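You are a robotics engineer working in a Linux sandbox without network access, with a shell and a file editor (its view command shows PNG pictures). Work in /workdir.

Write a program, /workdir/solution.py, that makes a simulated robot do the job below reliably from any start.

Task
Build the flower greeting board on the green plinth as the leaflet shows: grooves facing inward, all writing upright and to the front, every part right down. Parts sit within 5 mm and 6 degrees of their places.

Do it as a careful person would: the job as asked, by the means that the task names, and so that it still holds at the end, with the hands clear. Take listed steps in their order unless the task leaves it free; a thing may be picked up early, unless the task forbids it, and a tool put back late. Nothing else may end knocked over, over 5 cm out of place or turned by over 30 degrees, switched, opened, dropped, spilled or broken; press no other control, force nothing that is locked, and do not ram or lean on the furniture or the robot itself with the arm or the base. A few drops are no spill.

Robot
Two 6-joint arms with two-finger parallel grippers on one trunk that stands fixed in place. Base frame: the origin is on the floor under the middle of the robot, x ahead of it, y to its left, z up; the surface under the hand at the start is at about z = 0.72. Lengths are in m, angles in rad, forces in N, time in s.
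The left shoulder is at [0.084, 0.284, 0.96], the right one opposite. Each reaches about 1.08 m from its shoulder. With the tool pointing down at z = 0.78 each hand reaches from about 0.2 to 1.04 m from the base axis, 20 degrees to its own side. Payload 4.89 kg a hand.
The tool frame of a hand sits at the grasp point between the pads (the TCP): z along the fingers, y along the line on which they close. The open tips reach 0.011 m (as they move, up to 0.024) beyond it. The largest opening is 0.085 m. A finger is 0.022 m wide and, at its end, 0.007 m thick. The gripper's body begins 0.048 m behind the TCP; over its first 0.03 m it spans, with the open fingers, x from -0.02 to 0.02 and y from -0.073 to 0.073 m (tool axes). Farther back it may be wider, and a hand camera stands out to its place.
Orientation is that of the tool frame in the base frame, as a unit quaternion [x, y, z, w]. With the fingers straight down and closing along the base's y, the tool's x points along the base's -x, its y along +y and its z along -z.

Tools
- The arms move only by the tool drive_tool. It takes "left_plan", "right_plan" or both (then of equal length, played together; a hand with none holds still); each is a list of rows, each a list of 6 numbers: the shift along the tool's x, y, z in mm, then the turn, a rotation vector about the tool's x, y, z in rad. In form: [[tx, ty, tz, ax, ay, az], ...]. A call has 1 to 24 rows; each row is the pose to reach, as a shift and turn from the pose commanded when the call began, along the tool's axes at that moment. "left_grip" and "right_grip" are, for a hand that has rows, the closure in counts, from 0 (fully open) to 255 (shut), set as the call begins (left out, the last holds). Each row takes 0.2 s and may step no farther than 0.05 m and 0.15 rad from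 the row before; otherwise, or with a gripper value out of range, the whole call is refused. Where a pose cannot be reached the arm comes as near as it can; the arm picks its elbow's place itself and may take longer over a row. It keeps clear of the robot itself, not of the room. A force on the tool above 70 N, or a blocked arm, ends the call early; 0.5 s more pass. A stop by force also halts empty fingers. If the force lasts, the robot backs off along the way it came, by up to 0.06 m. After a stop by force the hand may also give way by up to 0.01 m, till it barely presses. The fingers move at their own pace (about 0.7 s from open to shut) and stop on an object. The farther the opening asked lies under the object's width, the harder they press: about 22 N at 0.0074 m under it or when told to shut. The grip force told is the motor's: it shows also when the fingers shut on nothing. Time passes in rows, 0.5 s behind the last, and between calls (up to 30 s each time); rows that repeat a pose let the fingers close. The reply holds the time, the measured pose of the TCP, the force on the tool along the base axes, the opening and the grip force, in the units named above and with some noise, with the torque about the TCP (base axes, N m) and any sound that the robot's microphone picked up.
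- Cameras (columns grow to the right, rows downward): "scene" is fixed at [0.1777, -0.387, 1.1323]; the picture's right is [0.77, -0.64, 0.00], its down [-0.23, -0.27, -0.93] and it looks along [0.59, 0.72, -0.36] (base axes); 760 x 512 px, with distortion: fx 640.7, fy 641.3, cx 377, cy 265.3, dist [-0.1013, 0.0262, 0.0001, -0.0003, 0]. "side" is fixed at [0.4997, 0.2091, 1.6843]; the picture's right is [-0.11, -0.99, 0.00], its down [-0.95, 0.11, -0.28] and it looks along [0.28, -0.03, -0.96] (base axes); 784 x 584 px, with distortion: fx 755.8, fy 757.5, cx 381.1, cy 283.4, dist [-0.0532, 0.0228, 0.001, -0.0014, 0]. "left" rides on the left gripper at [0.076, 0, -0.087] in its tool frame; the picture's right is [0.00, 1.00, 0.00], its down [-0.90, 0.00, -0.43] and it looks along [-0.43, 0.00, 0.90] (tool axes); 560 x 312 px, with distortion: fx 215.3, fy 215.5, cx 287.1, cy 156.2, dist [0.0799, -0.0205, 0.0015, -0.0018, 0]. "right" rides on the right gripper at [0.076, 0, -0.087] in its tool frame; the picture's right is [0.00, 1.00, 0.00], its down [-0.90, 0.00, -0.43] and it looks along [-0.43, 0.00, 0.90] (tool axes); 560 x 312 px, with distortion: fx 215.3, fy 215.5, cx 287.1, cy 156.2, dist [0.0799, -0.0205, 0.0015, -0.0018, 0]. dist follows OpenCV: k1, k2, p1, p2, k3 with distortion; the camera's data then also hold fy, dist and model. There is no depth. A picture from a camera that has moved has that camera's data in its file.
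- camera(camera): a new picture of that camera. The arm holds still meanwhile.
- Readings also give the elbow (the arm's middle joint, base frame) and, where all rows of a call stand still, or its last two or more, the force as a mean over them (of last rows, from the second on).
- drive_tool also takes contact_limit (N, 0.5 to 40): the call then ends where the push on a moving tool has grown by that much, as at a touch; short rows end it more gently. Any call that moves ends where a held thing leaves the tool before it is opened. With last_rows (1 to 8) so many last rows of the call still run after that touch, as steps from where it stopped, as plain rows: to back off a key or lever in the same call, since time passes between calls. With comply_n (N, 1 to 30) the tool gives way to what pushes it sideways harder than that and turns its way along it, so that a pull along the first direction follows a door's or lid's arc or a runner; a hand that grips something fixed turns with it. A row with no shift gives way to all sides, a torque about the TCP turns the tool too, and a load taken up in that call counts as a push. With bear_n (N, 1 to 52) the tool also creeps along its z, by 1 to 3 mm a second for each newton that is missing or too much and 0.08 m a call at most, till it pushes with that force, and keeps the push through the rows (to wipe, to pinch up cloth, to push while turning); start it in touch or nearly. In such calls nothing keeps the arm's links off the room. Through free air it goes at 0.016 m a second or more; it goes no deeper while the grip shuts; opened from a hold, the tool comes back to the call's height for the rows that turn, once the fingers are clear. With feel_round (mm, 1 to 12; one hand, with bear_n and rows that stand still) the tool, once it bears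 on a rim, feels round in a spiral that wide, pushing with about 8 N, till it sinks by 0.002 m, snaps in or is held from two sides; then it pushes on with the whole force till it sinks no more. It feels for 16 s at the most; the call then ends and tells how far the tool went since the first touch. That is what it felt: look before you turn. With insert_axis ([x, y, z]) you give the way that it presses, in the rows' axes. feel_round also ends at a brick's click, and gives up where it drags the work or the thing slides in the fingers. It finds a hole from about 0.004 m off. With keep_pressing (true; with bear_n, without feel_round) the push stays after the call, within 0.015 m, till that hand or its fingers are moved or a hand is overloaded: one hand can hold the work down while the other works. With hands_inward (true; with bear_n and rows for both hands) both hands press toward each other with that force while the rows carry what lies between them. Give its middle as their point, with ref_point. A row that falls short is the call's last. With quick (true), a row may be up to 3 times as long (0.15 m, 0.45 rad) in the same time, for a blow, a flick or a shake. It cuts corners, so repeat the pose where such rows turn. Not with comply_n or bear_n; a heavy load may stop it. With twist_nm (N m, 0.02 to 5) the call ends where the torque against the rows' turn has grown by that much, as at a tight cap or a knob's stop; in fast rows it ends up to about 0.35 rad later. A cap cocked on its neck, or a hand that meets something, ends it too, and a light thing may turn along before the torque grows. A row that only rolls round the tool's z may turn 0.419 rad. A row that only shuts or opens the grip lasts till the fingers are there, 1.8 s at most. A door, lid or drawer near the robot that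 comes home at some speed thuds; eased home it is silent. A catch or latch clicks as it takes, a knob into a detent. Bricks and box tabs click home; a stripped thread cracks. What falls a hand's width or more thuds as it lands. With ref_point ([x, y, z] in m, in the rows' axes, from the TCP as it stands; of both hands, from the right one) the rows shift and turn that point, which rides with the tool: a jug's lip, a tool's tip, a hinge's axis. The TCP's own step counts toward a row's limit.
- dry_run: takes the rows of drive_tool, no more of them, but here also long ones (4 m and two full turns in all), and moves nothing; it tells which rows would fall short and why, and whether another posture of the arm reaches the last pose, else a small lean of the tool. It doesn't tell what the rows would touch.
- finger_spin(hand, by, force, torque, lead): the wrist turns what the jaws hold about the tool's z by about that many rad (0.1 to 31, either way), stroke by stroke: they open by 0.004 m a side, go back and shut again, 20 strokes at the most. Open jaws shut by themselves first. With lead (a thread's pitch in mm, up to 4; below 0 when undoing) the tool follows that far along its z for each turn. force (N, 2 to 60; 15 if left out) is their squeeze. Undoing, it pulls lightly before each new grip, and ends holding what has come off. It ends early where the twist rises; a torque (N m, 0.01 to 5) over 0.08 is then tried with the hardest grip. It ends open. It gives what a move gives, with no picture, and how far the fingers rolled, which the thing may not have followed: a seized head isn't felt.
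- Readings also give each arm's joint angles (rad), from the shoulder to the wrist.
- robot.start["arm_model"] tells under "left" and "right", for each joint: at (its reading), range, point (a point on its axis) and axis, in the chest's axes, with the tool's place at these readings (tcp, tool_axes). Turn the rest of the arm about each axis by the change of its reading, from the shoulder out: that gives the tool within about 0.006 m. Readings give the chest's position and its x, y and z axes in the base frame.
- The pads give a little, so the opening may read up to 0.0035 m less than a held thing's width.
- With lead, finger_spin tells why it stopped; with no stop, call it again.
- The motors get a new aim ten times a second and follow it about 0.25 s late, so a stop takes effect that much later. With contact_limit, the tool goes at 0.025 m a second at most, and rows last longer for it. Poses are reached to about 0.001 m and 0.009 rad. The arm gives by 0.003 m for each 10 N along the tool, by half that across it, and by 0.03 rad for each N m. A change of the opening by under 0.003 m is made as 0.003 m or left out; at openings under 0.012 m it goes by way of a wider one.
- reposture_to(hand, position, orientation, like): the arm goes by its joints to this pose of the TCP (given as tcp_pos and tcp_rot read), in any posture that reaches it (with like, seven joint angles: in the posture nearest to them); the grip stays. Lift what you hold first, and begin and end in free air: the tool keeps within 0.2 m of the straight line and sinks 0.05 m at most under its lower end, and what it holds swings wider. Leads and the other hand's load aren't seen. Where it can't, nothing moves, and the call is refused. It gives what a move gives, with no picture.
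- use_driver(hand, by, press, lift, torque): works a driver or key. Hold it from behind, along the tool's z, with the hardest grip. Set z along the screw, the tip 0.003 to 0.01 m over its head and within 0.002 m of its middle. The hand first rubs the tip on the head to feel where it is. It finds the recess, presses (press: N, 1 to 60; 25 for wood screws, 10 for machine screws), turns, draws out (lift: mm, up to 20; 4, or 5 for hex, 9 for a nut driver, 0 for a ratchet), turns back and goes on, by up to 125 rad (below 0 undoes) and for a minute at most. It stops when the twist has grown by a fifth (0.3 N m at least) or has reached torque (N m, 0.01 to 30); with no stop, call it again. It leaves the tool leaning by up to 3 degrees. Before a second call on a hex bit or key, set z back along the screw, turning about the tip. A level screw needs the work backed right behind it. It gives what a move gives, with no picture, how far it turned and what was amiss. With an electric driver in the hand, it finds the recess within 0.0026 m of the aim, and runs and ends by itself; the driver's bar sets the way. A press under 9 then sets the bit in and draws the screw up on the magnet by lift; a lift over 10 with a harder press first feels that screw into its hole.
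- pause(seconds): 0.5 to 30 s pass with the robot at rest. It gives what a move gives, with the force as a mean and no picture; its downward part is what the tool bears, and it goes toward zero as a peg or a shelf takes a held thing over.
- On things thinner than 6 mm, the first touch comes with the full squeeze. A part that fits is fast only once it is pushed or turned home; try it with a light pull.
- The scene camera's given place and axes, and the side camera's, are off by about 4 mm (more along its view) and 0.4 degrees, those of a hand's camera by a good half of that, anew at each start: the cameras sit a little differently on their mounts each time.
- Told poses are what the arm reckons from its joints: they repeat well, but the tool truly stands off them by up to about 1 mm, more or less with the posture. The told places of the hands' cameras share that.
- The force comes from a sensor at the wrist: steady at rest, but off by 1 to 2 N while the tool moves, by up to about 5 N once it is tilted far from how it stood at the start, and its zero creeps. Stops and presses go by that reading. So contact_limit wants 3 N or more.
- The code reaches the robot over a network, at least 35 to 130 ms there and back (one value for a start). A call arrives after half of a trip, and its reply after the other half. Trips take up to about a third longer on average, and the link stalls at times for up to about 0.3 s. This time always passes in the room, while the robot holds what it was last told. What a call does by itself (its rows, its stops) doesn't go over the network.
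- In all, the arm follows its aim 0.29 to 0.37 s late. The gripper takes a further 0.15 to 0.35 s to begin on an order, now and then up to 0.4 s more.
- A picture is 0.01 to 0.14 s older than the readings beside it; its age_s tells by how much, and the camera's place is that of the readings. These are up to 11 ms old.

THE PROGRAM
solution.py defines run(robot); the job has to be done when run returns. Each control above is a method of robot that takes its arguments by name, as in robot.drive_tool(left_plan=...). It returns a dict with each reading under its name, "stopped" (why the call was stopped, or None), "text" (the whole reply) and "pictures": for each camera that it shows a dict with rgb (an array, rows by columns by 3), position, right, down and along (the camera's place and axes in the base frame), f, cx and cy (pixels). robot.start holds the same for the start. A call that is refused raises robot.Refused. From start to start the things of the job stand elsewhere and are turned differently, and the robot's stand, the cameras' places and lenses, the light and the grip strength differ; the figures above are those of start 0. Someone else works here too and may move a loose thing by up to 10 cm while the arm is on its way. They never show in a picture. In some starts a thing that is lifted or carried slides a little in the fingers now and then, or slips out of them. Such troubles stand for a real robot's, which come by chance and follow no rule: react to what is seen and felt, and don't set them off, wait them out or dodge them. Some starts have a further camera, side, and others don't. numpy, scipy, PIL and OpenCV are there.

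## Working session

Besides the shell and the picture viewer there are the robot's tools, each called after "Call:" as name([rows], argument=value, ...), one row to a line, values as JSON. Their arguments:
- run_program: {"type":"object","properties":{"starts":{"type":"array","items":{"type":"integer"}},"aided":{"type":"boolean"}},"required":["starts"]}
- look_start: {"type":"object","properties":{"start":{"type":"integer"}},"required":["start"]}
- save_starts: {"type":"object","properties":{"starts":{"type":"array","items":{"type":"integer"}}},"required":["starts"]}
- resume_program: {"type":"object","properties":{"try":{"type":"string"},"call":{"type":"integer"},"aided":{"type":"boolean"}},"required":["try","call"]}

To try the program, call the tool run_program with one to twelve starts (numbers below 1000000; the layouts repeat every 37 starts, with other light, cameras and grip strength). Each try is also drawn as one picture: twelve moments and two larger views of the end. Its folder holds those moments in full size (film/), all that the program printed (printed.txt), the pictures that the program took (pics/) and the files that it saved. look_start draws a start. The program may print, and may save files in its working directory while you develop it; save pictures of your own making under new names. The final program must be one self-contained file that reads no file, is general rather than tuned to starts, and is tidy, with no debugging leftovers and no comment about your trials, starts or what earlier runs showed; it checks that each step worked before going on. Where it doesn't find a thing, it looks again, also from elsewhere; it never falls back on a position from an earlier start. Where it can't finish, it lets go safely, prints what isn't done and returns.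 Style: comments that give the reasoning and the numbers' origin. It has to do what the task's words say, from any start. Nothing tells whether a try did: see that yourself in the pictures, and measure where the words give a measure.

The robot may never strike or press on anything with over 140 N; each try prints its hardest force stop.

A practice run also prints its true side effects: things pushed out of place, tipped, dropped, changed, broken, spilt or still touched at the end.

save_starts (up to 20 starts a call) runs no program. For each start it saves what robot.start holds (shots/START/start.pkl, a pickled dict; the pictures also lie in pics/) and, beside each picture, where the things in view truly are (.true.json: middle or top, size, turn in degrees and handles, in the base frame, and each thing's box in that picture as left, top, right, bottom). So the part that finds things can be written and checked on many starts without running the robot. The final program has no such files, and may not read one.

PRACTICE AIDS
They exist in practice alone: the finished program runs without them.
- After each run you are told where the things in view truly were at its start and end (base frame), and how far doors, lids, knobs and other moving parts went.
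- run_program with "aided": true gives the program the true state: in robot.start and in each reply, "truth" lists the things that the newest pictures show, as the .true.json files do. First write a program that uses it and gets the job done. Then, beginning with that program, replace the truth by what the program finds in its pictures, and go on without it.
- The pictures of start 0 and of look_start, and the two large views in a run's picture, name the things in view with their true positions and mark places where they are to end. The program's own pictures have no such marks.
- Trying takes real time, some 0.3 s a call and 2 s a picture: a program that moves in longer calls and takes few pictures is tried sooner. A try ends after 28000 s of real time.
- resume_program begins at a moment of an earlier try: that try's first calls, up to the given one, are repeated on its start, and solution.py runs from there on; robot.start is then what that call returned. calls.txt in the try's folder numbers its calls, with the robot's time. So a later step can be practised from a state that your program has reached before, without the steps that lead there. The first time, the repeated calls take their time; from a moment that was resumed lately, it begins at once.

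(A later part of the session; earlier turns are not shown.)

```bash
cd /workdir && wc -l dev/src/*.py && cat dev/src/10_base.py dev/src/20_arm_shape.py
```

```text
  166 dev/src/10_base.py
   95 dev/src/20_arm_shape.py
  106 dev/src/30_view.py
  151 dev/src/40_shapes.py
  129 dev/src/50_fit.py
  188 dev/src/60_room.py
  241 dev/src/70_arm.py
 1076 total
"""Builds the flower greeting board in the leaflet's order: posts, red panel, blue panel, crown,
posies, name card.

Each part goes through the same loop: find it by colour, measure it by fitting its outline, plan a
grasp that suits both the picking and the placing, carry it, let the other hand's camera check how it
lies in the fingers, lower it by feel, and look that it sits. A part that has fallen is searched for in
any pose and, where one grasp cannot right it, passed from hand to hand.

Lengths are in m and angles in rad. A pose is a 4 x 4 matrix in the base frame.
"""
import itertools

import cv2
import numpy as np
from scipy import ndimage
from scipy.linalg import block_diag
from scipy.sparse.csgraph import dijkstra
from scipy.spatial import ConvexHull
from scipy.spatial.transform import Rotation

X, Y, Z = np.eye(3)
BENCH_Z = 0.72
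HANDS = ("left", "right")


class Trouble(Exception):
    """A step did not go as planned; the job looks again and retries."""


# ---------------------------------------------------------------------------------------- geometry

def turn(axis, angle):
    return Rotation.from_rotvec(np.asarray(axis, float) * angle).as_matrix()


def pose(place=(0, 0, 0), axes=np.eye(3)):
    result = np.eye(4)
    result[:3, :3], result[:3, 3] = axes, place
    return result


def inverse(frame):
    return pose(-frame[:3, :3].T @ frame[:3, 3], frame[:3, :3].T)


def apply(frame, points):
    return np.asarray(points, float) @ frame[:3, :3].T + frame[:3, 3]


def shifted(frame, by):
    return pose(frame[:3, 3] + by, frame[:3, :3])


def nudged(frame, step):
    """The frame shifted by step[:3] and turned by step[3:], both in its own axes."""
    return frame @ pose(step[:3], Rotation.from_rotvec(step[3:]).as_matrix())


def difference(first, second):
    """The step with which nudged() takes the first frame to the second."""
    relative = inverse(first) @ second
    return np.r_[relative[:3, 3], Rotation.from_matrix(relative[:3, :3]).as_rotvec()]


def apart(first, second):
    """Distance and angle between two frames."""
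    step = difference(first, second)
    return np.linalg.norm(step[:3]), np.linalg.norm(step[3:])


def between(first, second, shares):
    """Frames at these shares of the straight way from one frame to another."""
    step, shares = difference(first, second), np.asarray(shares, float)[:, None]
    frames = np.tile(np.eye(4), (len(shares), 1, 1))
    frames[:, :3, :3] = Rotation.from_rotvec(shares * step[3:]).as_matrix()
    frames[:, :3, 3] = shares * step[:3]
    return first @ frames


def unit(vectors):
    return vectors / np.maximum(np.linalg.norm(vectors, axis=-1, keepdims=True), 1e-12)


def wrap(angle):
    return (angle + np.pi) % (2 * np.pi) - np.pi


class Boxes:
    """A set of oriented boxes: their frames and half sizes."""

    def __init__(self, frames=(), halves=()):
        self.frames = np.array(frames, float).reshape(-1, 4, 4)
        self.halves = np.array(halves, float).reshape(-1, 3)

    @classmethod
    def spanning(cls, *corner_pairs):
        """Boxes along the axes, each given by two opposite corners in mm."""
        pairs = np.array(corner_pairs, float) / 1000
        return cls([pose((a + b) / 2) for a, b in pairs], [abs(b - a) / 2 for a, b in pairs])

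    def __add__(self, other):
        return Boxes(np.r_[self.frames, other.frames], np.r_[self.halves, other.halves])

    def at(self, frame):
        return Boxes(frame @ self.frames, self.halves)

    def grown(self, by):
        return Boxes(self.frames, self.halves + by)

    def near(self, points, radius):
        """Those boxes that may come within the radius of the points."""
        low, high = points.reshape(-1, 3).min(0) - radius, points.reshape(-1, 3).max(0) + radius
        middles, spans = self.frames[:, :3, 3], np.einsum("bij,bj->bi", abs(self.frames[:, :3, :3]), self.halves)
        close = np.all((middles + spans > low) & (middles - spans < high), axis=1)
        return Boxes(self.frames[close], self.halves[close])

    def local(self, points):
        """Points (..., 3) in each box's own axes: (..., box, 3)."""
        axes = self.frames[:, :3, :3]
        return np.tensordot(points, axes, (-1, 1)) - np.einsum("bi,bij->bj", self.frames[:, :3, 3], axes)

    def distance(self, points):
        """Each point's distance to the nearest box, below 0 inside."""
        over = np.abs(self.local(points)) - self.halves
        each = np.linalg.norm(np.maximum(over, 0), axis=-1) + np.minimum(over.max(-1), 0)
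        return each.min(-1, initial=1.0)

    def entry(self, eye, ways):
        """How far each unit way leads from the eye till it meets a box (slab test); 9 m if it meets none."""
        ranges = np.full(len(ways), 9.0)
        for frame, half in zip(self.frames, self.halves):
            offset = frame[:3, 3] - eye
            along = ways @ offset
            near = np.flatnonzero(offset @ offset - np.maximum(along, 0) ** 2 < half @ half)
            start, way = -offset @ frame[:3, :3], ways[near] @ frame[:3, :3] + 1e-12
            first, second = (-half - start) / way, (half - start) / way
            enter, leave = np.minimum(first, second).max(1), np.maximum(first, second).min(1)
            ranges[near] = np.where((enter < leave) & (leave > 0), np.minimum(ranges[near], enter), ranges[near])
        return ranges

    def hide(self, eye, points):
        return self.entry(eye, unit(points - eye)) < np.linalg.norm(points - eye, axis=1)

    def gaps(self, frames, others):
        """For each frame: how far these boxes, carried by it, stay from the others.

        The widest gap along the 15 separating axes of a pair, which never overstates the distance.
        Pairs that are far apart anyway are left out, so gaps are told up to 0.03 m only.
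        """
        result = np.full(len(frames), 0.03)
        mine = frames[:, None] @ self.frames
        others = others.near(mine[..., :3, 3], np.linalg.norm(self.halves, axis=1).max() + 0.03)
        over = np.maximum(np.abs(others.local(mine[..., :3, 3])) - others.halves, 0)
        near = np.linalg.norm(over, axis=-1) - np.linalg.norm(self.halves, axis=1)[:, None] < 0.03
        n, i, j = np.nonzero(near)
        a, b = mine[n, i], others.frames[j]
        axes_a, axes_b = a[:, :3, :3].swapaxes(1, 2), b[:, :3, :3].swapaxes(1, 2)
        crossed = np.cross(axes_a[:, :, None], axes_b[:, None]).reshape(-1, 9, 3)
        axes = np.concatenate([axes_a, axes_b, unit(crossed)], axis=1)
        gap = (np.abs(axes @ (a[:, :3, 3:] - b[:, :3, 3:]))
               - np.abs(axes @ a[:, :3, :3]) @ self.halves[i][..., None]
               - np.abs(axes @ b[:, :3, :3]) @ others.halves[j][..., None])[..., 0]
        gap[:, 6:][np.linalg.norm(crossed, axis=-1) < 1e-6] = -1
        np.minimum.at(result, n, gap.max(1))
        return result


# ------------------------------------------------------------------------------- the robot's shape

FULL_GAP = 0.085
CAMERA_PLACE = np.array([0.076, 0, -0.087])  # in the tool frame, from the robot's data
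CAMERA_PITCH = np.arcsin(0.43)               # the camera looks this far in from the tool's z
# The platform between the shoulders and its mast, measured from above.
TRUNK = Boxes.spanning([(-120, -560, 0), (185, 560, 800)], [(-120, -40, 800), (-40, 40, 1600)])


def tip_reach(gap):
    """How far the finger tips stand beyond the TCP: they swing on 57 mm links, 24 mm when shut."""
    return 0.024 - 0.057 + np.sqrt(0.057 ** 2 - (gap / 2 - 0.006) ** 2)


def finger_boxes(gap):
    """Pads, finger backs, knuckle links and palm at this opening, measured with the other hand's camera."""
    half, tip, share = 500 * gap, 1000 * tip_reach(gap), gap / FULL_GAP
    knuckle = np.array([0, 56 + 10 * share, -62 - 24 * share])
    finger = np.array([0, half + 21 + 6 * share, tip - 46])
    boxes = Boxes.spanning([(-19, -42, -100), (19, 42, -75)], [(-19, -22, -75), (19, 22, -46)])
    for side in (1, -1):
        flip = np.array([1, side, 1])
        boxes += Boxes.spanning(flip * [(-11, half, tip - 38), (11, half + 7.5, tip)],
                                flip * [(-8, half, tip - 38), (8, half + 13, tip - 6)],
                                flip * [(-18, half + 1, tip - 52), (18, half + 22, tip - 36)])
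        inner = (np.array([0, 13, -80]), np.array([0, half + 9, tip - 45]), 20)
        for start, end, width in ((knuckle, finger, 16), inner):
            way = flip * (end - start)
            frame = pose(flip * (start + end) / 2000, turn(X, np.arctan2(-way[1], way[2])))
            boxes += Boxes([frame], [np.array([width, 8, np.linalg.norm(way) / 2 + 7]) / 1000])
    return boxes


def hand_boxes(gap):
    """The fingers with the camera, its bracket and the plug box on the other side."""
    mount = turn(Y, -CAMERA_PITCH)
    return (finger_boxes(gap) + Boxes.spanning([(-58, -20, -121), (-30, 20, -80)])
            + Boxes([pose((0.0835, 0, -0.099), mount), pose((0.055, 0, -0.112), mount)],
                    [(0.015, 0.016, 0.015), (0.022, 0.008, 0.007)]))


class Linkage:
    """Closed-form kinematics of one arm in its elbow-up posture, with lengths from its arm_model."""

    # Balls that cover the links: (from point, to point, how many, radius). Points as in solve().
    LINKS = ((0, 1, 7, 0.062), (1, 2, 2, 0.066), (2, 3, 8, 0.048), (4, 5, 4, 0.046),
             (5, 6, 3, 0.044), (7, 8, 7, 0.041))
    RADII = np.concatenate([[radius] * count for _, _, count, radius in LINKS])

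    def __init__(self, model, chest):
        points, across = np.array(model["point"]) + chest, np.array(model["axis"][1])
        self.base = points[0]
        self.offsets = (points - self.base) @ across
        flat = points - np.outer(self.offsets, across)
        self.upper, self.fore = np.linalg.norm(flat[3] - flat[1]), np.linalg.norm(flat[4] - flat[3])
        last_axis = np.array(model["axis"][6])
        self.wrist = np.linalg.norm(np.cross(points[6] - points[5], last_axis))
        self.tool = abs((np.array(model["tcp"]) + chest - points[5]) @ last_axis)
        self.roll_limit = model["range"][6][1]

    def solve(self, tools):
        """For tool poses: whether each is in easy reach, the last joint's angle, and the balls' centres."""
        along, side = tools[:, :3, 2], self.offsets[5]
        centre = tools[:, :3, 3] - self.tool * along
        reach = centre - self.base
        radius = np.maximum(np.hypot(reach[:, 0], reach[:, 1]), abs(side))
        heading = np.arctan2(reach[:, 1], reach[:, 0]) - np.arcsin(side / radius)
        ahead = np.stack([np.cos(heading), np.sin(heading), 0 * heading], 1)
        across = np.cross(Z, ahead)
        bend = np.cross(along, across)
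        fifth = unit(bend)
        wrist = centre - self.wrist * fifth
        out, up = np.sum((wrist - self.base) * ahead, 1), wrist[:, 2] - self.base[2]
        cosine = (out ** 2 + up ** 2 - self.upper ** 2 - self.fore ** 2) / (2 * self.upper * self.fore)
        knee = np.arccos(np.clip(cosine, -1, 1))
        lean = np.arctan2(out, up) - np.arctan2(self.fore * np.sin(knee),
                                                self.upper + self.fore * np.cos(knee))
        elbow = self.base + self.upper * (np.sin(lean)[:, None] * ahead + np.cos(lean)[:, None] * Z)
        roll = np.arctan2(np.sum(fifth * tools[:, :3, 1], 1), -np.sum(fifth * tools[:, :3, 0], 1))
        # Margins: the elbow neither stretched nor folded, the wrist away from its singular posture
        # and not turned back on itself, the last joint short of its stop.
        good = ((knee > 0.3) & (knee < 2.7) & (lean > -1.3) & (radius > 0.19)
                & (np.linalg.norm(bend, axis=1) > 0.35) & (np.sum(fifth * ahead, 1) > -0.3)
                & (np.abs(roll) < self.roll_limit - 0.12))
        inner, outer = self.offsets[1] * across, self.offsets[3] * across
        forearm_end = wrist - side * across + outer
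        points = (self.base + inner, elbow + inner, elbow + outer, forearm_end,
                  forearm_end, wrist - 0.012 * fifth, centre + 0.005 * fifth,
                  centre - 0.012 * along, tools[:, :3, 3] - 0.125 * along)
        balls = [points[a] + share * (points[b] - points[a])
                 for a, b, count, _ in self.LINKS for share in np.linspace(0, 1, count)]
        # The body ends flat at 0.1 m behind the TCP; the last ball also covers its rim.
        return good, roll, np.stack(balls, 1)
```

```bash
cd /workdir && cat dev/src/70_arm.py dev/x_survey.py
```

```text
# ---------------------------------------------------------------------------------------- the arms

MARGIN = 0.015  # kept from everything on free ways: the model is good to about 5 mm, and rows cut corners


def pointing_down(heading, pitch=0.0):
    """Tool axes with the camera looking toward the heading; a pitch leans the fingers that way too."""
    return turn(Z, heading) @ np.diag([-1.0, 1, -1]) @ turn(Y, -pitch)


def line(first, second, shift=0.012, swing=0.05):
    """Poses at most so far apart on the straight way, both ends included."""
    length, angle = apart(first, second)
    return between(first, second, np.linspace(0, 1, 2 + int(max(length / shift, angle / swing))))


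def lines(poses, *steps):
    return np.concatenate([line(a, b, *steps) for a, b in zip(poses, poses[1:])])


class Arm:
    """One arm: its readings, its shape, and the ways that it can take."""

    def __init__(self, name, start):
        self.name, self.linkage = name, Linkage(start["arm_model"][name], start["chest position"])
        self.held = self.hold = None  # the thing in the fingers, and its pose in the tool frame
        self.read(start)

    def read(self, reply):
        self.tool = pose(reply[self.name + "_tcp_pos"], Rotation.from_quat(reply[self.name + "_tcp_rot"]).as_matrix())
        self.gap = float(np.clip(reply[self.name + "_finger_gap"], 0, FULL_GAP))
        if self.held:
            self.held.frame = self.tool @ self.hold

    @property
    def shape(self):
        """The hand and what it holds, in the tool frame."""
        return hand_boxes(self.gap) + (self.held.shape.boxes.at(self.hold) if self.held else Boxes())

    def links(self, tool):
        """A box round each link, from the shoulder out."""
        balls, boxes = iter(self.linkage.solve(tool[None])[2][0]), Boxes()
        for _, _, count, radius in Linkage.LINKS:
            first, *_, last = itertools.islice(balls, count)
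            along = unit(last - first)
            across = unit(np.cross(along, (0.01, 0.02, 1)))
            boxes += Boxes([pose((first + last) / 2, np.c_[across, np.cross(along, across), along])],
                           [(radius, radius, np.linalg.norm(last - first) / 2 + 0.7 * radius)])
        return boxes

    def sweep(self, tools):
        """The room that the whole arm takes at these poses."""
        shape = self.shape
        return sum((self.links(tool) + shape.at(tool) for tool in tools), Boxes())

    def clearance(self, tools, shape, obstacles):
        """For each pose: whether it is in reach, and how far the arm stays off the obstacles and itself."""
        good, _, balls = self.linkage.solve(tools)
        gaps = shape.gaps(tools, obstacles)
        for part in (slice(2, 17), slice(17, None)):  # the long links, then the wrist; the shoulder stays put
            nearby = obstacles.near(balls[:, part], 0.1)
            gaps = np.minimum(gaps, (nearby.distance(balls[:, part]) - Linkage.RADII[part]).min(1))
        own = (balls[:, :17] - tools[:, None, :3, 3]) @ tools[:, :3, :3]
        return good, np.minimum(gaps, (shape.distance(own) - Linkage.RADII[:17]).min(1) - 0.01)

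    def free(self, tools, shape, obstacles, margin=MARGIN):
        result = self.linkage.solve(tools)[0]
        if result.any():
            result[result] = self.clearance(tools[result], shape, obstacles)[1] > margin
        return result

    def stations(self, start, goal, count):
        """Poses that a way may lead through: above and behind both ends, and at random round about."""
        random = np.random.default_rng(count)
        poses = [shifted(end, Z * up - back * end[:3, 2]) for end in (start, goal)
                 for up, back in ((0.03, 0), (0.06, 0), (0.1, 0), (0.15, 0), (0.22, 0), (0, 0.06), (0.05, 0.12))]
        for middle in between(start, goal, random.random(count)):
            if random.random() < 0.6:
                middle[:3, :3] = pointing_down(random.uniform(-np.pi, np.pi), random.normal(0, 0.25))
            inward = random.uniform(0, 0.4) * (self.linkage.base - middle[:3, 3]) * (1, 1, 0)
            poses.append(shifted(middle, inward * random.integers(2) + random.normal(0, 0.06, 3) + 0.08 * Z))
        return np.array(poses)

    def route(self, start, goal, shape, obstacles, toll=None):
        """The cheapest free chain of straight moves, or None. Moves are checked only once they are wanted."""
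        ends = np.array([start, goal])
        reachable, own_gaps = self.clearance(ends, shape, obstacles)

        def passable(first, second):
            poses = line(first, second)
            good, gaps = self.clearance(poses, shape, obstacles)
            # Close to an end that is itself tight, it is enough not to come closer.
            off = np.linalg.norm(poses[:, None, :3, 3] - ends[:, :3, 3], axis=-1)
            needed = np.where(off < 0.12, np.minimum(own_gaps - 0.001, MARGIN), MARGIN).min(1)
            return np.all((good | (off[:, 0] < 0.06) & ~reachable[0]) & (gaps > needed))

        for count in (60, 300) if reachable[1] else ():
            nodes = self.stations(start, goal, count)
            nodes = np.r_[ends, nodes[self.free(nodes, shape, obstacles)]]
            quaternions = Rotation.from_matrix(nodes[:, :3, :3]).as_quat()
            angles = 2 * np.arccos(np.minimum(abs(quaternions @ quaternions.T), 1))
            lengths = np.linalg.norm(nodes[:, None, :3, 3] - nodes[:, :3, 3], axis=-1)
            rates = toll(nodes) if toll else np.ones(len(nodes))
            rolls = self.linkage.solve(nodes)[1]
            costs = (lengths + 0.12 * angles) * (rates[:, None] + rates) / 2 + 0.03
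            costs[(angles > 2.6) | (abs(rolls[:, None] - rolls) > 3.6)] = np.inf  # past the last joint's stop
            passed = set()
            for _ in range(count * 2):
                before = dijkstra(costs, indices=1, return_predecessors=True)[1]
                if before[0] < 0:
                    break
                chain = [0]
                while chain[-1] != 1:
                    chain.append(before[chain[-1]])
                for move in set(zip(chain, chain[1:])) - passed:
                    if not passable(*nodes[list(move)]):
                        costs[move] = costs[move[::-1]] = np.inf
                        break
                    passed.add(move)
                else:
                    return list(nodes[chain])
        return None


class Rig:
    """Both arms and the cameras, moved with the room in mind."""

    def __init__(self, robot):
        self.robot, self.arms = robot, [Arm(name, robot.start) for name in HANDS]
        self.cameras = {name: Camera(name) for name in robot.start["pictures"]}
        self.first_views = [self.view(name, picture) for name, picture in robot.start["pictures"].items()]
        self.room = Room(bench_corner(self.first_views))

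    def other(self, arm):
        return self.arms[arm is self.arms[0]]

    def view(self, name, picture):
        cover = Boxes()
        for arm in self.arms:
            links = arm.links(arm.tool)
            if arm.name == name:  # its camera lies within the boxes of the wrist and of the camera itself
                cover += finger_boxes(arm.gap).at(arm.tool) + Boxes(links.frames[:3], links.halves[:3])
            else:
                cover += hand_boxes(arm.gap).at(arm.tool) + links
        return View(self.cameras[name], picture, cover.grown(0.002) + TRUNK)

    def look(self, name):
        return self.view(name, self.robot.camera(camera=name)["pictures"][name])

    def call(self, arm, rows, **options):
        """One call of drive_tool; returns why it was stopped, if it was."""
        try:
            reply = self.robot.drive_tool(**{arm.name + "_plan": [[float(v) for v in row] for row in rows]}, **options)
        except self.robot.Refused as refusal:
            raise Trouble(f"the {arm.name} arm refused a move: {refusal}")
        for each in self.arms:
            each.read(reply)
        if arm.held and "left the tool" in (reply["stopped"] or ""):
            raise Trouble(f"the {arm.held.shape.name} slipped out of the fingers")
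        return reply["stopped"]

    def grip(self, arm, gap):
        """Sets the opening (85 mm at 0 counts, shut at 255) and waits for the fingers."""
        self.call(arm, np.zeros((5, 6)), **{arm.name + "_grip": round(255 * (1 - min(gap / FULL_GAP, 1)))})

    def drive(self, arm, poses, shift=0.04, touch=None):
        """Moves through the poses in straight lines. With `touch` (N) it goes slowly and may end at a
        touch, which is then told by returning True."""
        steps, origin = [], arm.tool
        for first, second in zip([origin, *poses], poses):
            steps += [*line(first, second, shift, 0.13)[1:], second]  # the repeat keeps a corner sharp
        steps.append(steps[-1])  # pictures are up to 0.14 s old, so the hand must have come to rest
        for at in range(0, len(steps), 22):
            rows = [difference(origin, step) * (1000, 1000, 1000, 1, 1, 1) for step in steps[at:at + 22]]
            stopped = self.call(arm, rows, **({"contact_limit": touch} if touch else {}))
            if stopped and touch and "as much as was asked" in stopped:
                return True
            origin = steps[at:at + 22][-1]
            if stopped or apart(arm.tool, origin)[0] > (0.004 + 0.0003 * (touch or 0)):
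                raise Trouble(f"the {arm.name} arm did not get through: {stopped or 'it fell short'}")
        return False

    def carrying_toll(self, arm):
        """What a metre costs at each pose: a held part should travel low, and over the bench."""
        def toll(tools):
            middles = apply(inverse(self.room.bench), (tools @ arm.hold)[:, :3] @ np.r_[arm.held.shape.middle, 1])
            return 1 + 8 * middles[:, 2] + 6 * ramp(middles[:, :2].min(1), 0.06, 0)
        return toll if arm.held else None

    def go(self, arm, goal, afterwards=(), other_stays=False, avoid=Boxes()):
        """Takes a free way to the goal, the other arm clearing that and the poses to come afterwards.
        Returns whether there was such a way."""
        other, obstacles = self.other(arm), self.room.obstacles(arm.held) + avoid
        for heed_other in (True,) if other_stays else (False, True):
            around = other.sweep([other.tool]) if heed_other else Boxes()
            way = arm.route(arm.tool, goal, arm.shape, obstacles + around, self.carrying_toll(arm))
            if way and (other_stays or self.make_way(other, arm.sweep(lines([*way, *afterwards], 0.05, 0.25)))):
                self.drive(arm, way[1:])
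                return True
        return False

    def make_way(self, arm, needed):
        """Gets the arm out of the needed room, to the nearest of its resting poses that is."""
        if arm.free(arm.tool[None], arm.shape, needed)[0]:
            return True
        rests = np.array([pose(arm.linkage.base + turn(Z, heading) @ (radius, 0, height), pointing_down(heading))
                          for heading in np.arange(-1.8, 1.9, 0.2) for radius in (0.3, 0.42, 0.54)
                          for height in (0.08, 0.18)])
        rests = rests[arm.free(rests, arm.shape, self.room.obstacles(arm.held) + needed, 0.028)]
        nearest = sorted(rests, key=lambda rest: np.dot(apart(arm.tool, rest), (1, 0.1)))
        return any(self.go(arm, rest, other_stays=True) for rest in nearest[:4])

    def look_at(self, points, distance, arms, earlier=(), ignoring=(), other_stays=False, avoid=Boxes()):
        """A picture of the points from about that distance, and from another side than the earlier views;
        None if no arm gets to such a place."""
        target, choices = points.mean(0), []
        sights = unit(np.array([view.frame[:3, 3] - target for view in earlier]).reshape(-1, 3))
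        tools, eyes, costs = [], [], []
        for heading, height, farther in itertools.product(np.arange(16) * np.pi / 8, (0.45, 0.7, 0.95, 1.2, 1.45),
                                                          (1, 1.3, 1.7)):
            # Aimed 0.2 rad above the picture's middle, where the fingers hide nothing.
            axes = pointing_down(heading, QUARTER - height - CAMERA_PITCH + 0.2)
            sight = turn(Z, heading) @ (-np.cos(height), 0, np.sin(height))
            eyes.append(target + farther * distance * sight)
            tools.append(pose(eyes[-1] - axes @ CAMERA_PLACE, axes))
            sameness = ramp(sights @ sight, 0.3, 1).max(initial=0)
            costs.append(2 * np.log(farther) + 0.6 * abs(height - 0.9) + 1.5 * sameness)
        tools = np.array(tools)
        for arm in arms:
            other = self.other(arm).sweep([self.other(arm).tool])
            obstacles = self.room.obstacles() + avoid + (other if other_stays else Boxes())
            blockers = self.room.furnishings(*ignoring) + (other if other_stays else Boxes())
            for i in np.flatnonzero(arm.free(tools, arm.shape, obstacles, 0.02)):
                hidden = blockers.near(np.r_[points, [eyes[i]]], 0).hide(eyes[i], points).mean()
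                choices.append((costs[i] + 3 * hidden + np.dot(apart(arm.tool, tools[i]), (0.6, 0.12)), i, arm))
        for _, i, arm in sorted(choices, key=lambda choice: choice[0])[:5]:
            if self.go(arm, tools[i], other_stays=other_stays, avoid=avoid):
                return self.look(arm.name)
        return None
import pickle,time
LOG=[]
class Spy:
    def __init__(s,r): s.r=r; s.start=r.start; s.Refused=r.Refused; s.last=r.start; s.n=0
    def drive_tool(s,**k): s.last=s.r.drive_tool(**k); return s.last
    def camera(s,**k):
        r=dict(s.r.camera(**k)); r['tag']=getattr(s,'tag',''); r['read']={k:v for k,v in s.last.items() if k not in('truth','pictures','arm_model')}; LOG.append(r); return r
def run(robot):
    LOG.clear(); robot=Spy(robot); t0=time.process_time()
    robot.start=dict(robot.start); robot.start['pictures']={k:v for k,v in robot.start['pictures'].items() if k!='side'}
    rig=Rig(robot); views=[]; robot.tag='bench'
    try:
        for along in (0.16,0.36,0.56,0.76):
            pts=apply(rig.room.bench,[(along+i,0.17+j,0.02) for i in(-.1,.1) for j in (-.12,.12)]); own=[]
            for k in range(3):
                v=rig.look_at(pts,0.4,rig.arms,own)
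                if v: own.append(v)
            views+=own; print(along,[v.camera.name[0] for v in own],end=' ')
    except Trouble as t: print(t)
    print(round(time.process_time()-t0)); pickle.dump(LOG,open('log.pkl','wb'))
```

```bash
cd /workdir && cat dev/src/30_view.py dev/src/40_shapes.py
```

```text
# ---------------------------------------------------------------------------------------- pictures

WOOD_TINT = np.array([1.25, 1.0, 0.68])  # the bench top's colour in neutral light


def ramp(value, zero, one):
    return np.clip((value - zero) / (one - zero), 0, 1)


def colour_classes(rgb):
    """How surely each pixel has each colour, 0 to 1, for a picture scaled to the bench's tint.

    The logarithms of red/green and green/blue hardly change with shading. Wood lies near the line
    yellowness = 1.8 * redness, from the lit top to its darkest sides; gold lies well above it.
    """
    red, green, blue = np.moveaxis(cv2.GaussianBlur(rgb, (0, 0), 0.6) + 0.04, -1, 0)
    redness, yellowness = np.log(red / green), np.log(green / blue)
    lit = ramp(np.maximum(red, np.maximum(green, blue)), 0.08, 0.16)
    golden = ramp(yellowness - 1.8 * redness, 0.2, 0.4)
    greenish = ramp(redness, 0.04, -0.08)
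    glare = ramp(green, 0.8, 1.1) * ramp(redness, -0.15, -0.08)  # overexposed yellow loses its red
    neutral = ramp(abs(redness - 0.05), 0.16, 0.1) * ramp(abs(yellowness - 0.1), 0.19, 0.13)
    classes = {
        "teal": greenish * ramp(yellowness, 0, 0.1) * ramp(yellowness, 0.6, 0.45) * ramp(green, 1.3, 1),
        "leaf": greenish * ramp(yellowness, 0.2, 0.35) * ramp(green, 1.2, 0.9),
        "gold": golden * ramp(yellowness, 0.22, 0.35) * np.maximum(1 - greenish, glare),
        "red": ramp(redness, 0.4, 0.6) * ramp(yellowness, 0.4, 0.25),
        "blue": ramp(yellowness, -0.05, -0.2) * ramp(redness, 0.25, 0.1),
        "pink": ramp(redness, 0.15, 0.28) * ramp(yellowness, 0.22, 0.12) * ramp(red, 0.35, 0.55),
        "white": neutral * ramp(green, 0.3, 0.5),
        "grey": neutral * ramp(green, 0.9, 0.7),
        "wood": ramp(redness, 0.1, 0.15) * ramp(redness, 0.55, 0.45) * ramp(yellowness, 0.2, 0.27) * (1 - golden),
    }
    classes["petal"] = np.minimum(classes["pink"] + 0.6 * classes["white"] + 0.5 * classes["leaf"], 1)
    return np.stack([classes[name] * lit for name in COLOURS], -1)


COLOURS = ("teal", "leaf", "gold", "red", "blue", "white", "grey", "wood", "petal")


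class Camera:
    """What is learnt about one camera: its colour cast, and how it truly sits on its mount."""

    def __init__(self, name):
        self.name, self.gain, self.wood_pixels = name, np.full(3, 1 / 150), 0
        self.error = np.zeros(6)
        # The robot's data: 4 mm and 0.4 degrees, more along the view; a hand's a good half of that.
        spread = np.array([0.004, 0.004, 0.008, 0.007, 0.007, 0.007]) * (0.6 if name in HANDS else 1)
        self.information = np.diag(spread ** -2)

    def balanced(self, rgb):
        """The picture scaled so that the bench has WOOD_TINT, judged from the best sight of it so far."""
        red, green, blue = np.moveaxis(rgb + 1, -1, 0)
        wood = (abs(red / green - 1.25) < 0.13) & (abs(blue / green - 0.74) < 0.12) & (green > 70)
        if wood.sum() > max(self.wood_pixels, 2000):
            self.wood_pixels, self.gain = wood.sum(), WOOD_TINT / np.median(rgb[wood], axis=0)
        return (rgb * self.gain).astype(np.float32)


class View:
    """One picture, with its colours sorted and the pixels marked that the robot itself covers."""

    def __init__(self, camera, picture, robot_boxes):
        self.camera, self.error = camera, np.zeros(6)
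        axes = np.array([picture["right"], picture["down"], picture["along"]], float).T
        self.told = pose(picture["position"], Rotation.from_matrix(axes).as_matrix())
        self.focal = np.array([picture["f"], picture.get("fy", picture["f"])])
        self.centre = np.array([picture["cx"], picture["cy"]])
        self.lens = np.array(picture.get("dist", np.zeros(5)), float)
        self.rgb = camera.balanced(picture["rgb"].astype(np.float32))
        self.size = np.array(self.rgb.shape[1::-1])
        self.colours = colour_classes(self.rgb)
        grid = np.stack(np.meshgrid(*[np.arange(0.5, n, 2) for n in self.size]), -1)
        flat = cv2.undistortPoints(((grid - self.centre) / self.focal).reshape(-1, 1, 2), np.eye(3), self.lens)
        self.rays = unit(np.dstack([flat.reshape(grid.shape), np.ones(grid.shape[:2])]))
        self.clear = self.ranges(robot_boxes) > 8

    @property
    def frame(self):
        return nudged(self.told, self.camera.error + self.error)

    def project(self, points):
        """Pixel (column, row) of each point, and whether that lies in the picture."""
        local = apply(inverse(self.frame), points)
        flat = local[..., :2] / np.maximum(local[..., 2:], 0.005)
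        # Far outside the picture the lens polynomial folds back, so it is held at the corners' radius.
        square = np.minimum((flat ** 2).sum(-1, keepdims=True), ((0.55 * self.size / self.focal) ** 2).sum())
        k1, k2, p1, p2, k3 = self.lens
        slant = np.array([p2, p1])
        swell = 1 + square * (k1 + square * (k2 + square * k3)) + 2 * np.clip(flat, -2, 2) @ slant[:, None]
        pixels = (flat * swell + square * slant) * self.focal + self.centre
        return pixels, (local[..., 2] > 0.02) & np.all((pixels >= 0) & (pixels <= self.size - 1), -1)

    def locate(self, points):
        """The row and column where each point shows, and whether it shows clear of the robot."""
        pixels, shown = self.project(points)
        column, row = np.moveaxis(np.clip(np.rint(pixels), 0, self.size - 1).astype(int), -1, 0)
        return row, column, shown & self.clear[row, column]

    def ranges(self, boxes):
        """For each pixel: how far off the boxes are there, worked out at every second pixel."""
        frame = self.frame
        ranges = boxes.entry(frame[:3, 3], self.rays.reshape(-1, 3) @ frame[:3, :3].T)
        return cv2.resize(ranges.reshape(self.rays.shape[:2]), tuple(self.size), interpolation=cv2.INTER_NEAREST)


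# ------------------------------------------------------------------------------- the parts' shapes

def block(low, high):
    return list(itertools.product(*zip(low, high)))


def lathe(*profile):
    """Corners of a round solid with these (radius, height) rings."""
    angles = np.arange(14) * 2 * np.pi / 14
    return [(radius * np.cos(a), radius * np.sin(a), height) for radius, height in profile for a in angles]


class Solid:
    """A convex piece of a part, from its corners in mm. `rough` is how far its outline may stray."""

    def __init__(self, corners, colour, back=None, rough=0.0):
        self.hull, self.rough = ConvexHull(np.array(corners, float) / 1000), rough
        self.normals, self.offsets = self.hull.equations[:, :3], self.hull.equations[:, 3]
        self.colours = np.where(self.normals[:, 1] > 0.99, COLOURS.index(back or colour), COLOURS.index(colour))

    def hides(self, eye, points):
        """Which points lie behind it or in it, by more than the 0.2 mm that spares its own edges."""
        out_eye, out = (p @ self.normals.T + self.offsets + 0.0002 for p in (eye, points))
        share = out_eye / np.where(out_eye == out, 1e-12, out_eye - out)
        enter = np.where(out < out_eye, share, 0).max(1)
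        return enter < np.minimum(np.where(out > out_eye, share, 1).min(1), 1)

    def patches(self, count, random):
        """Points spread over the faces, as rows: place, normal, area, colour."""
        corners = self.hull.points[self.hull.simplices]
        areas = np.linalg.norm(np.cross(corners[:, 1] - corners[:, 0], corners[:, 2] - corners[:, 0]), axis=1) / 2
        faces = np.searchsorted(np.cumsum(areas) / areas.sum(), (np.arange(count) + 0.5) / count)
        places = np.einsum("nk,nki->ni", random.dirichlet((1, 1, 1), count), corners[faces])
        return np.c_[places, self.normals[faces], np.full(count, areas.sum() / count), self.colours[faces]]

    def edges(self):
        """Points along the edges, as rows: see edge_rows()."""
        rows = []
        for face, neighbours in enumerate(self.hull.neighbors):
            for other in neighbours[neighbours > face]:
                if self.normals[face] @ self.normals[other] < 0.9999:
                    ends = self.hull.points[np.intersect1d(*self.hull.simplices[[face, other]])]
                    rows.append(edge_rows(*ends, self.normals[[face, other]], self.colours[[face, other]], self.rough))
        return np.concatenate(rows)


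def edge_rows(start, end, normals, colours, rough=0.0):
    """Points some 4 mm apart on an edge: place, the piece of edge each stands for, both faces' normals
    and colours, and the roughness."""
    count = max(1, round(np.linalg.norm(end - start) / 0.004))
    places = start + ((np.arange(count) + 0.5) / count)[:, None] * (end - start)
    return np.c_[places, np.tile(np.r_[(end - start) / count, np.ravel(normals), colours, rough], (count, 1))]


class Shape:
    """A kind of thing. Its origin is the middle of its foot, z is up and its front faces -y.

    rests:    its orientations at rest, but for the turn about the vertical
    likeness: the turns about its middle that leave its outline as it is
    hollows:  dark openings that tell those turns apart, as (middle, normal, step to the plain face)
    stand:    the wooden block that it stands in, in the kit
    """

    def __init__(self, name, solids, boxes, rests, likeness=(), hollows=(), stand=Boxes()):
        self.name, self.solids, self.boxes, self.stand = name, solids, boxes, stand
        self.rests, self.hollows = np.array(rests), np.array(hollows, float) / 1000
        self.corners = np.concatenate([s.hull.points[s.hull.vertices] for s in solids])
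        low, high = self.corners.min(0), self.corners.max(0)
        self.middle, self.length = (low + high) / 2, (high - low).max()
        self.likeness = [self.about_middle(axes) for axes in (UPRIGHT, *likeness)]
        random, area = np.random.default_rng(0), sum(s.hull.area for s in solids)
        patches = np.concatenate([s.patches(round(140 * s.hull.area / area), random) for s in solids])
        buried = [(patches[:, :3] + 0.001 * patches[:, 3:6]) @ s.normals.T + s.offsets < 0 for s in solids]
        self.patches = patches[~np.any([b.all(1) for b in buried], axis=0)]
        self.edges = np.concatenate([s.edges() for s in solids])
        self.colours = {COLOURS[int(colour)] for colour in self.patches[:, 7]}

    def about_middle(self, axes):
        return pose(self.middle - axes @ self.middle, axes)


def flat_part(name, length, thickness, height, stand, *colours):
    span = (-length / 2, -thickness / 2, 0), (length / 2, thickness / 2, height)
    return Shape(name, [Solid(block(*span), *colours)], Boxes.spanning(span),
                 [UPRIGHT, turn(X, QUARTER), turn(X, -QUARTER)], [turn(axis, np.pi) for axis in (Z, Y, X)],
                 stand=Boxes.spanning(stand))


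# Sizes in mm, measured in the hand cameras' pictures.
UPRIGHT, QUARTER = np.eye(3), np.pi / 2
PLINTH_TOP = 28
SOCKET_X, SOCKET_Y, SOCKET_DEPTH = 100, 20, 22
HOLE_X, HOLE_Y, HOLE_DEPTH = 88, -28, 20
SLOT_Y, SLOT_DEPTH = -30, 10
POST_LENGTH, PANEL_HEIGHT, CROWN_DEPTH = 173, 66, 16
STAND_FLOOR = 0.006  # m; parts stand this far above the bench in their blocks, and in the plinth

PLINTH_SPAN = (-125, -50, 0), (125, 50, PLINTH_TOP)
PLINTH = Shape("plinth", [Solid(block(*PLINTH_SPAN), "teal")], Boxes.spanning(PLINTH_SPAN),
               [UPRIGHT], [turn(Z, np.pi)],
               [((side * SOCKET_X + dx, SOCKET_Y + dy, PLINTH_TOP), Z, (0, 17, 0))
                for side in (-1, 1) for dx in (-5, 5) for dy in (-5, 5)]
               + [((x, SLOT_Y, PLINTH_TOP), Z, (0, 8, 0)) for x in range(-25, 26, 10)])
POST = Shape("post", [Solid(block((-9, -9, 3), (9, 9, POST_LENGTH - 3))
                            + block((-7.5, -7.5, 0), (7.5, 7.5, POST_LENGTH)), "gold")],
             Boxes.spanning([(-9, -9, 0), (9, 9, POST_LENGTH)]), [UPRIGHT, turn(X, QUARTER)],
             [turn(Z, quarters * QUARTER) for quarters in (1, 2, 3)],
             [((9, 0, z), X, (0, 6, 0)) for z in range(30, 170, 10)],
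             Boxes.spanning([(-24, -24, -6), (76, 24, 20)]))
RED_PANEL = flat_part("red panel", 192, 5, PANEL_HEIGHT, [(-109, -23, -6), (109, 23, 14)], "red", "grey")
BLUE_PANEL = flat_part("blue panel", 192, 5, PANEL_HEIGHT, [(-109, -23, -6), (109, 23, 14)], "blue", "grey")
CARD = flat_part("name card", 64, 3, 40, [(-42, -14, -5), (42, 14, 9)], "white")
ARCH = [(x, side * half, z) for x in np.linspace(-116, 116, 9) for side in (-1, 1)
        for half, z in ((14, 22), (15, 52 - 22 * (x / 116) ** 2), (6, 60 - 22 * (x / 116) ** 2))]
CROWN = Shape("crown", [Solid(ARCH, "petal", rough=0.002), Solid(block((-118, -16, 0), (118, 16, 22)), "leaf")],
              Boxes.spanning([(-118, -16, 0), (118, 16, 46)], [(-85, -16, 46), (85, 16, 62)]),
              [UPRIGHT, turn(X, QUARTER)])
CROWN.colours |= {"white", "gold"}
POSY = Shape("posy", [Solid(lathe((13, 32), (17, 37), (16.5, 45), (12, 52), (5, 55)), "gold", rough=0.001),
                      Solid(lathe((3, 25), (13, 32)), "leaf", rough=0.001),
                      Solid(lathe((1.8, 0), (3, 2.5), (3, 25)), "leaf")],
             Boxes.spanning([(-3, -3, 0), (3, 3, 28)], [(-16, -16, 28), (16, 16, 55)]),
             [turn(X, tilt) for tilt in (0, 0, 1.3, 1.6, 1.9, np.pi)])
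# A leaflet is a sheet that leans back by 0.5 rad on a base plate.
SHEET = [(x, y + thickness, z) for x in (-210, 210) for y, z in ((0, 0), (147, 265)) for thickness in (0, 3)]
LEAFLET = Shape("leaflet", [Solid(SHEET, "white"), Solid(block((-210, 3, 0), (210, 193, 2)), "white")],
                Boxes([pose((0, 0.078, 0.131), turn(X, -0.506))], [(0.21, 0.004, 0.152)])
                + Boxes.spanning([(-210, 0, 0), (210, 193, 3)], [(-150, 70, 0), (150, 193, 120)]), [UPRIGHT])
LEAFLET.colours |= {"grey", "petal"}


class Thing:
    """A part and where it is believed to be."""

    def __init__(self, shape, frame):
        self.shape, self.frame = shape, frame
        self.match = self.seen = 0.0  # set by fit(): the share of its outline found, and its length

    @property
    def middle(self):
        return apply(self.frame, self.shape.middle)

    @property
    def boxes(self):
        return self.shape.boxes.at(self.frame)

    @property
    def upright(self):
        return self.frame[2, 2] > 0.98
```

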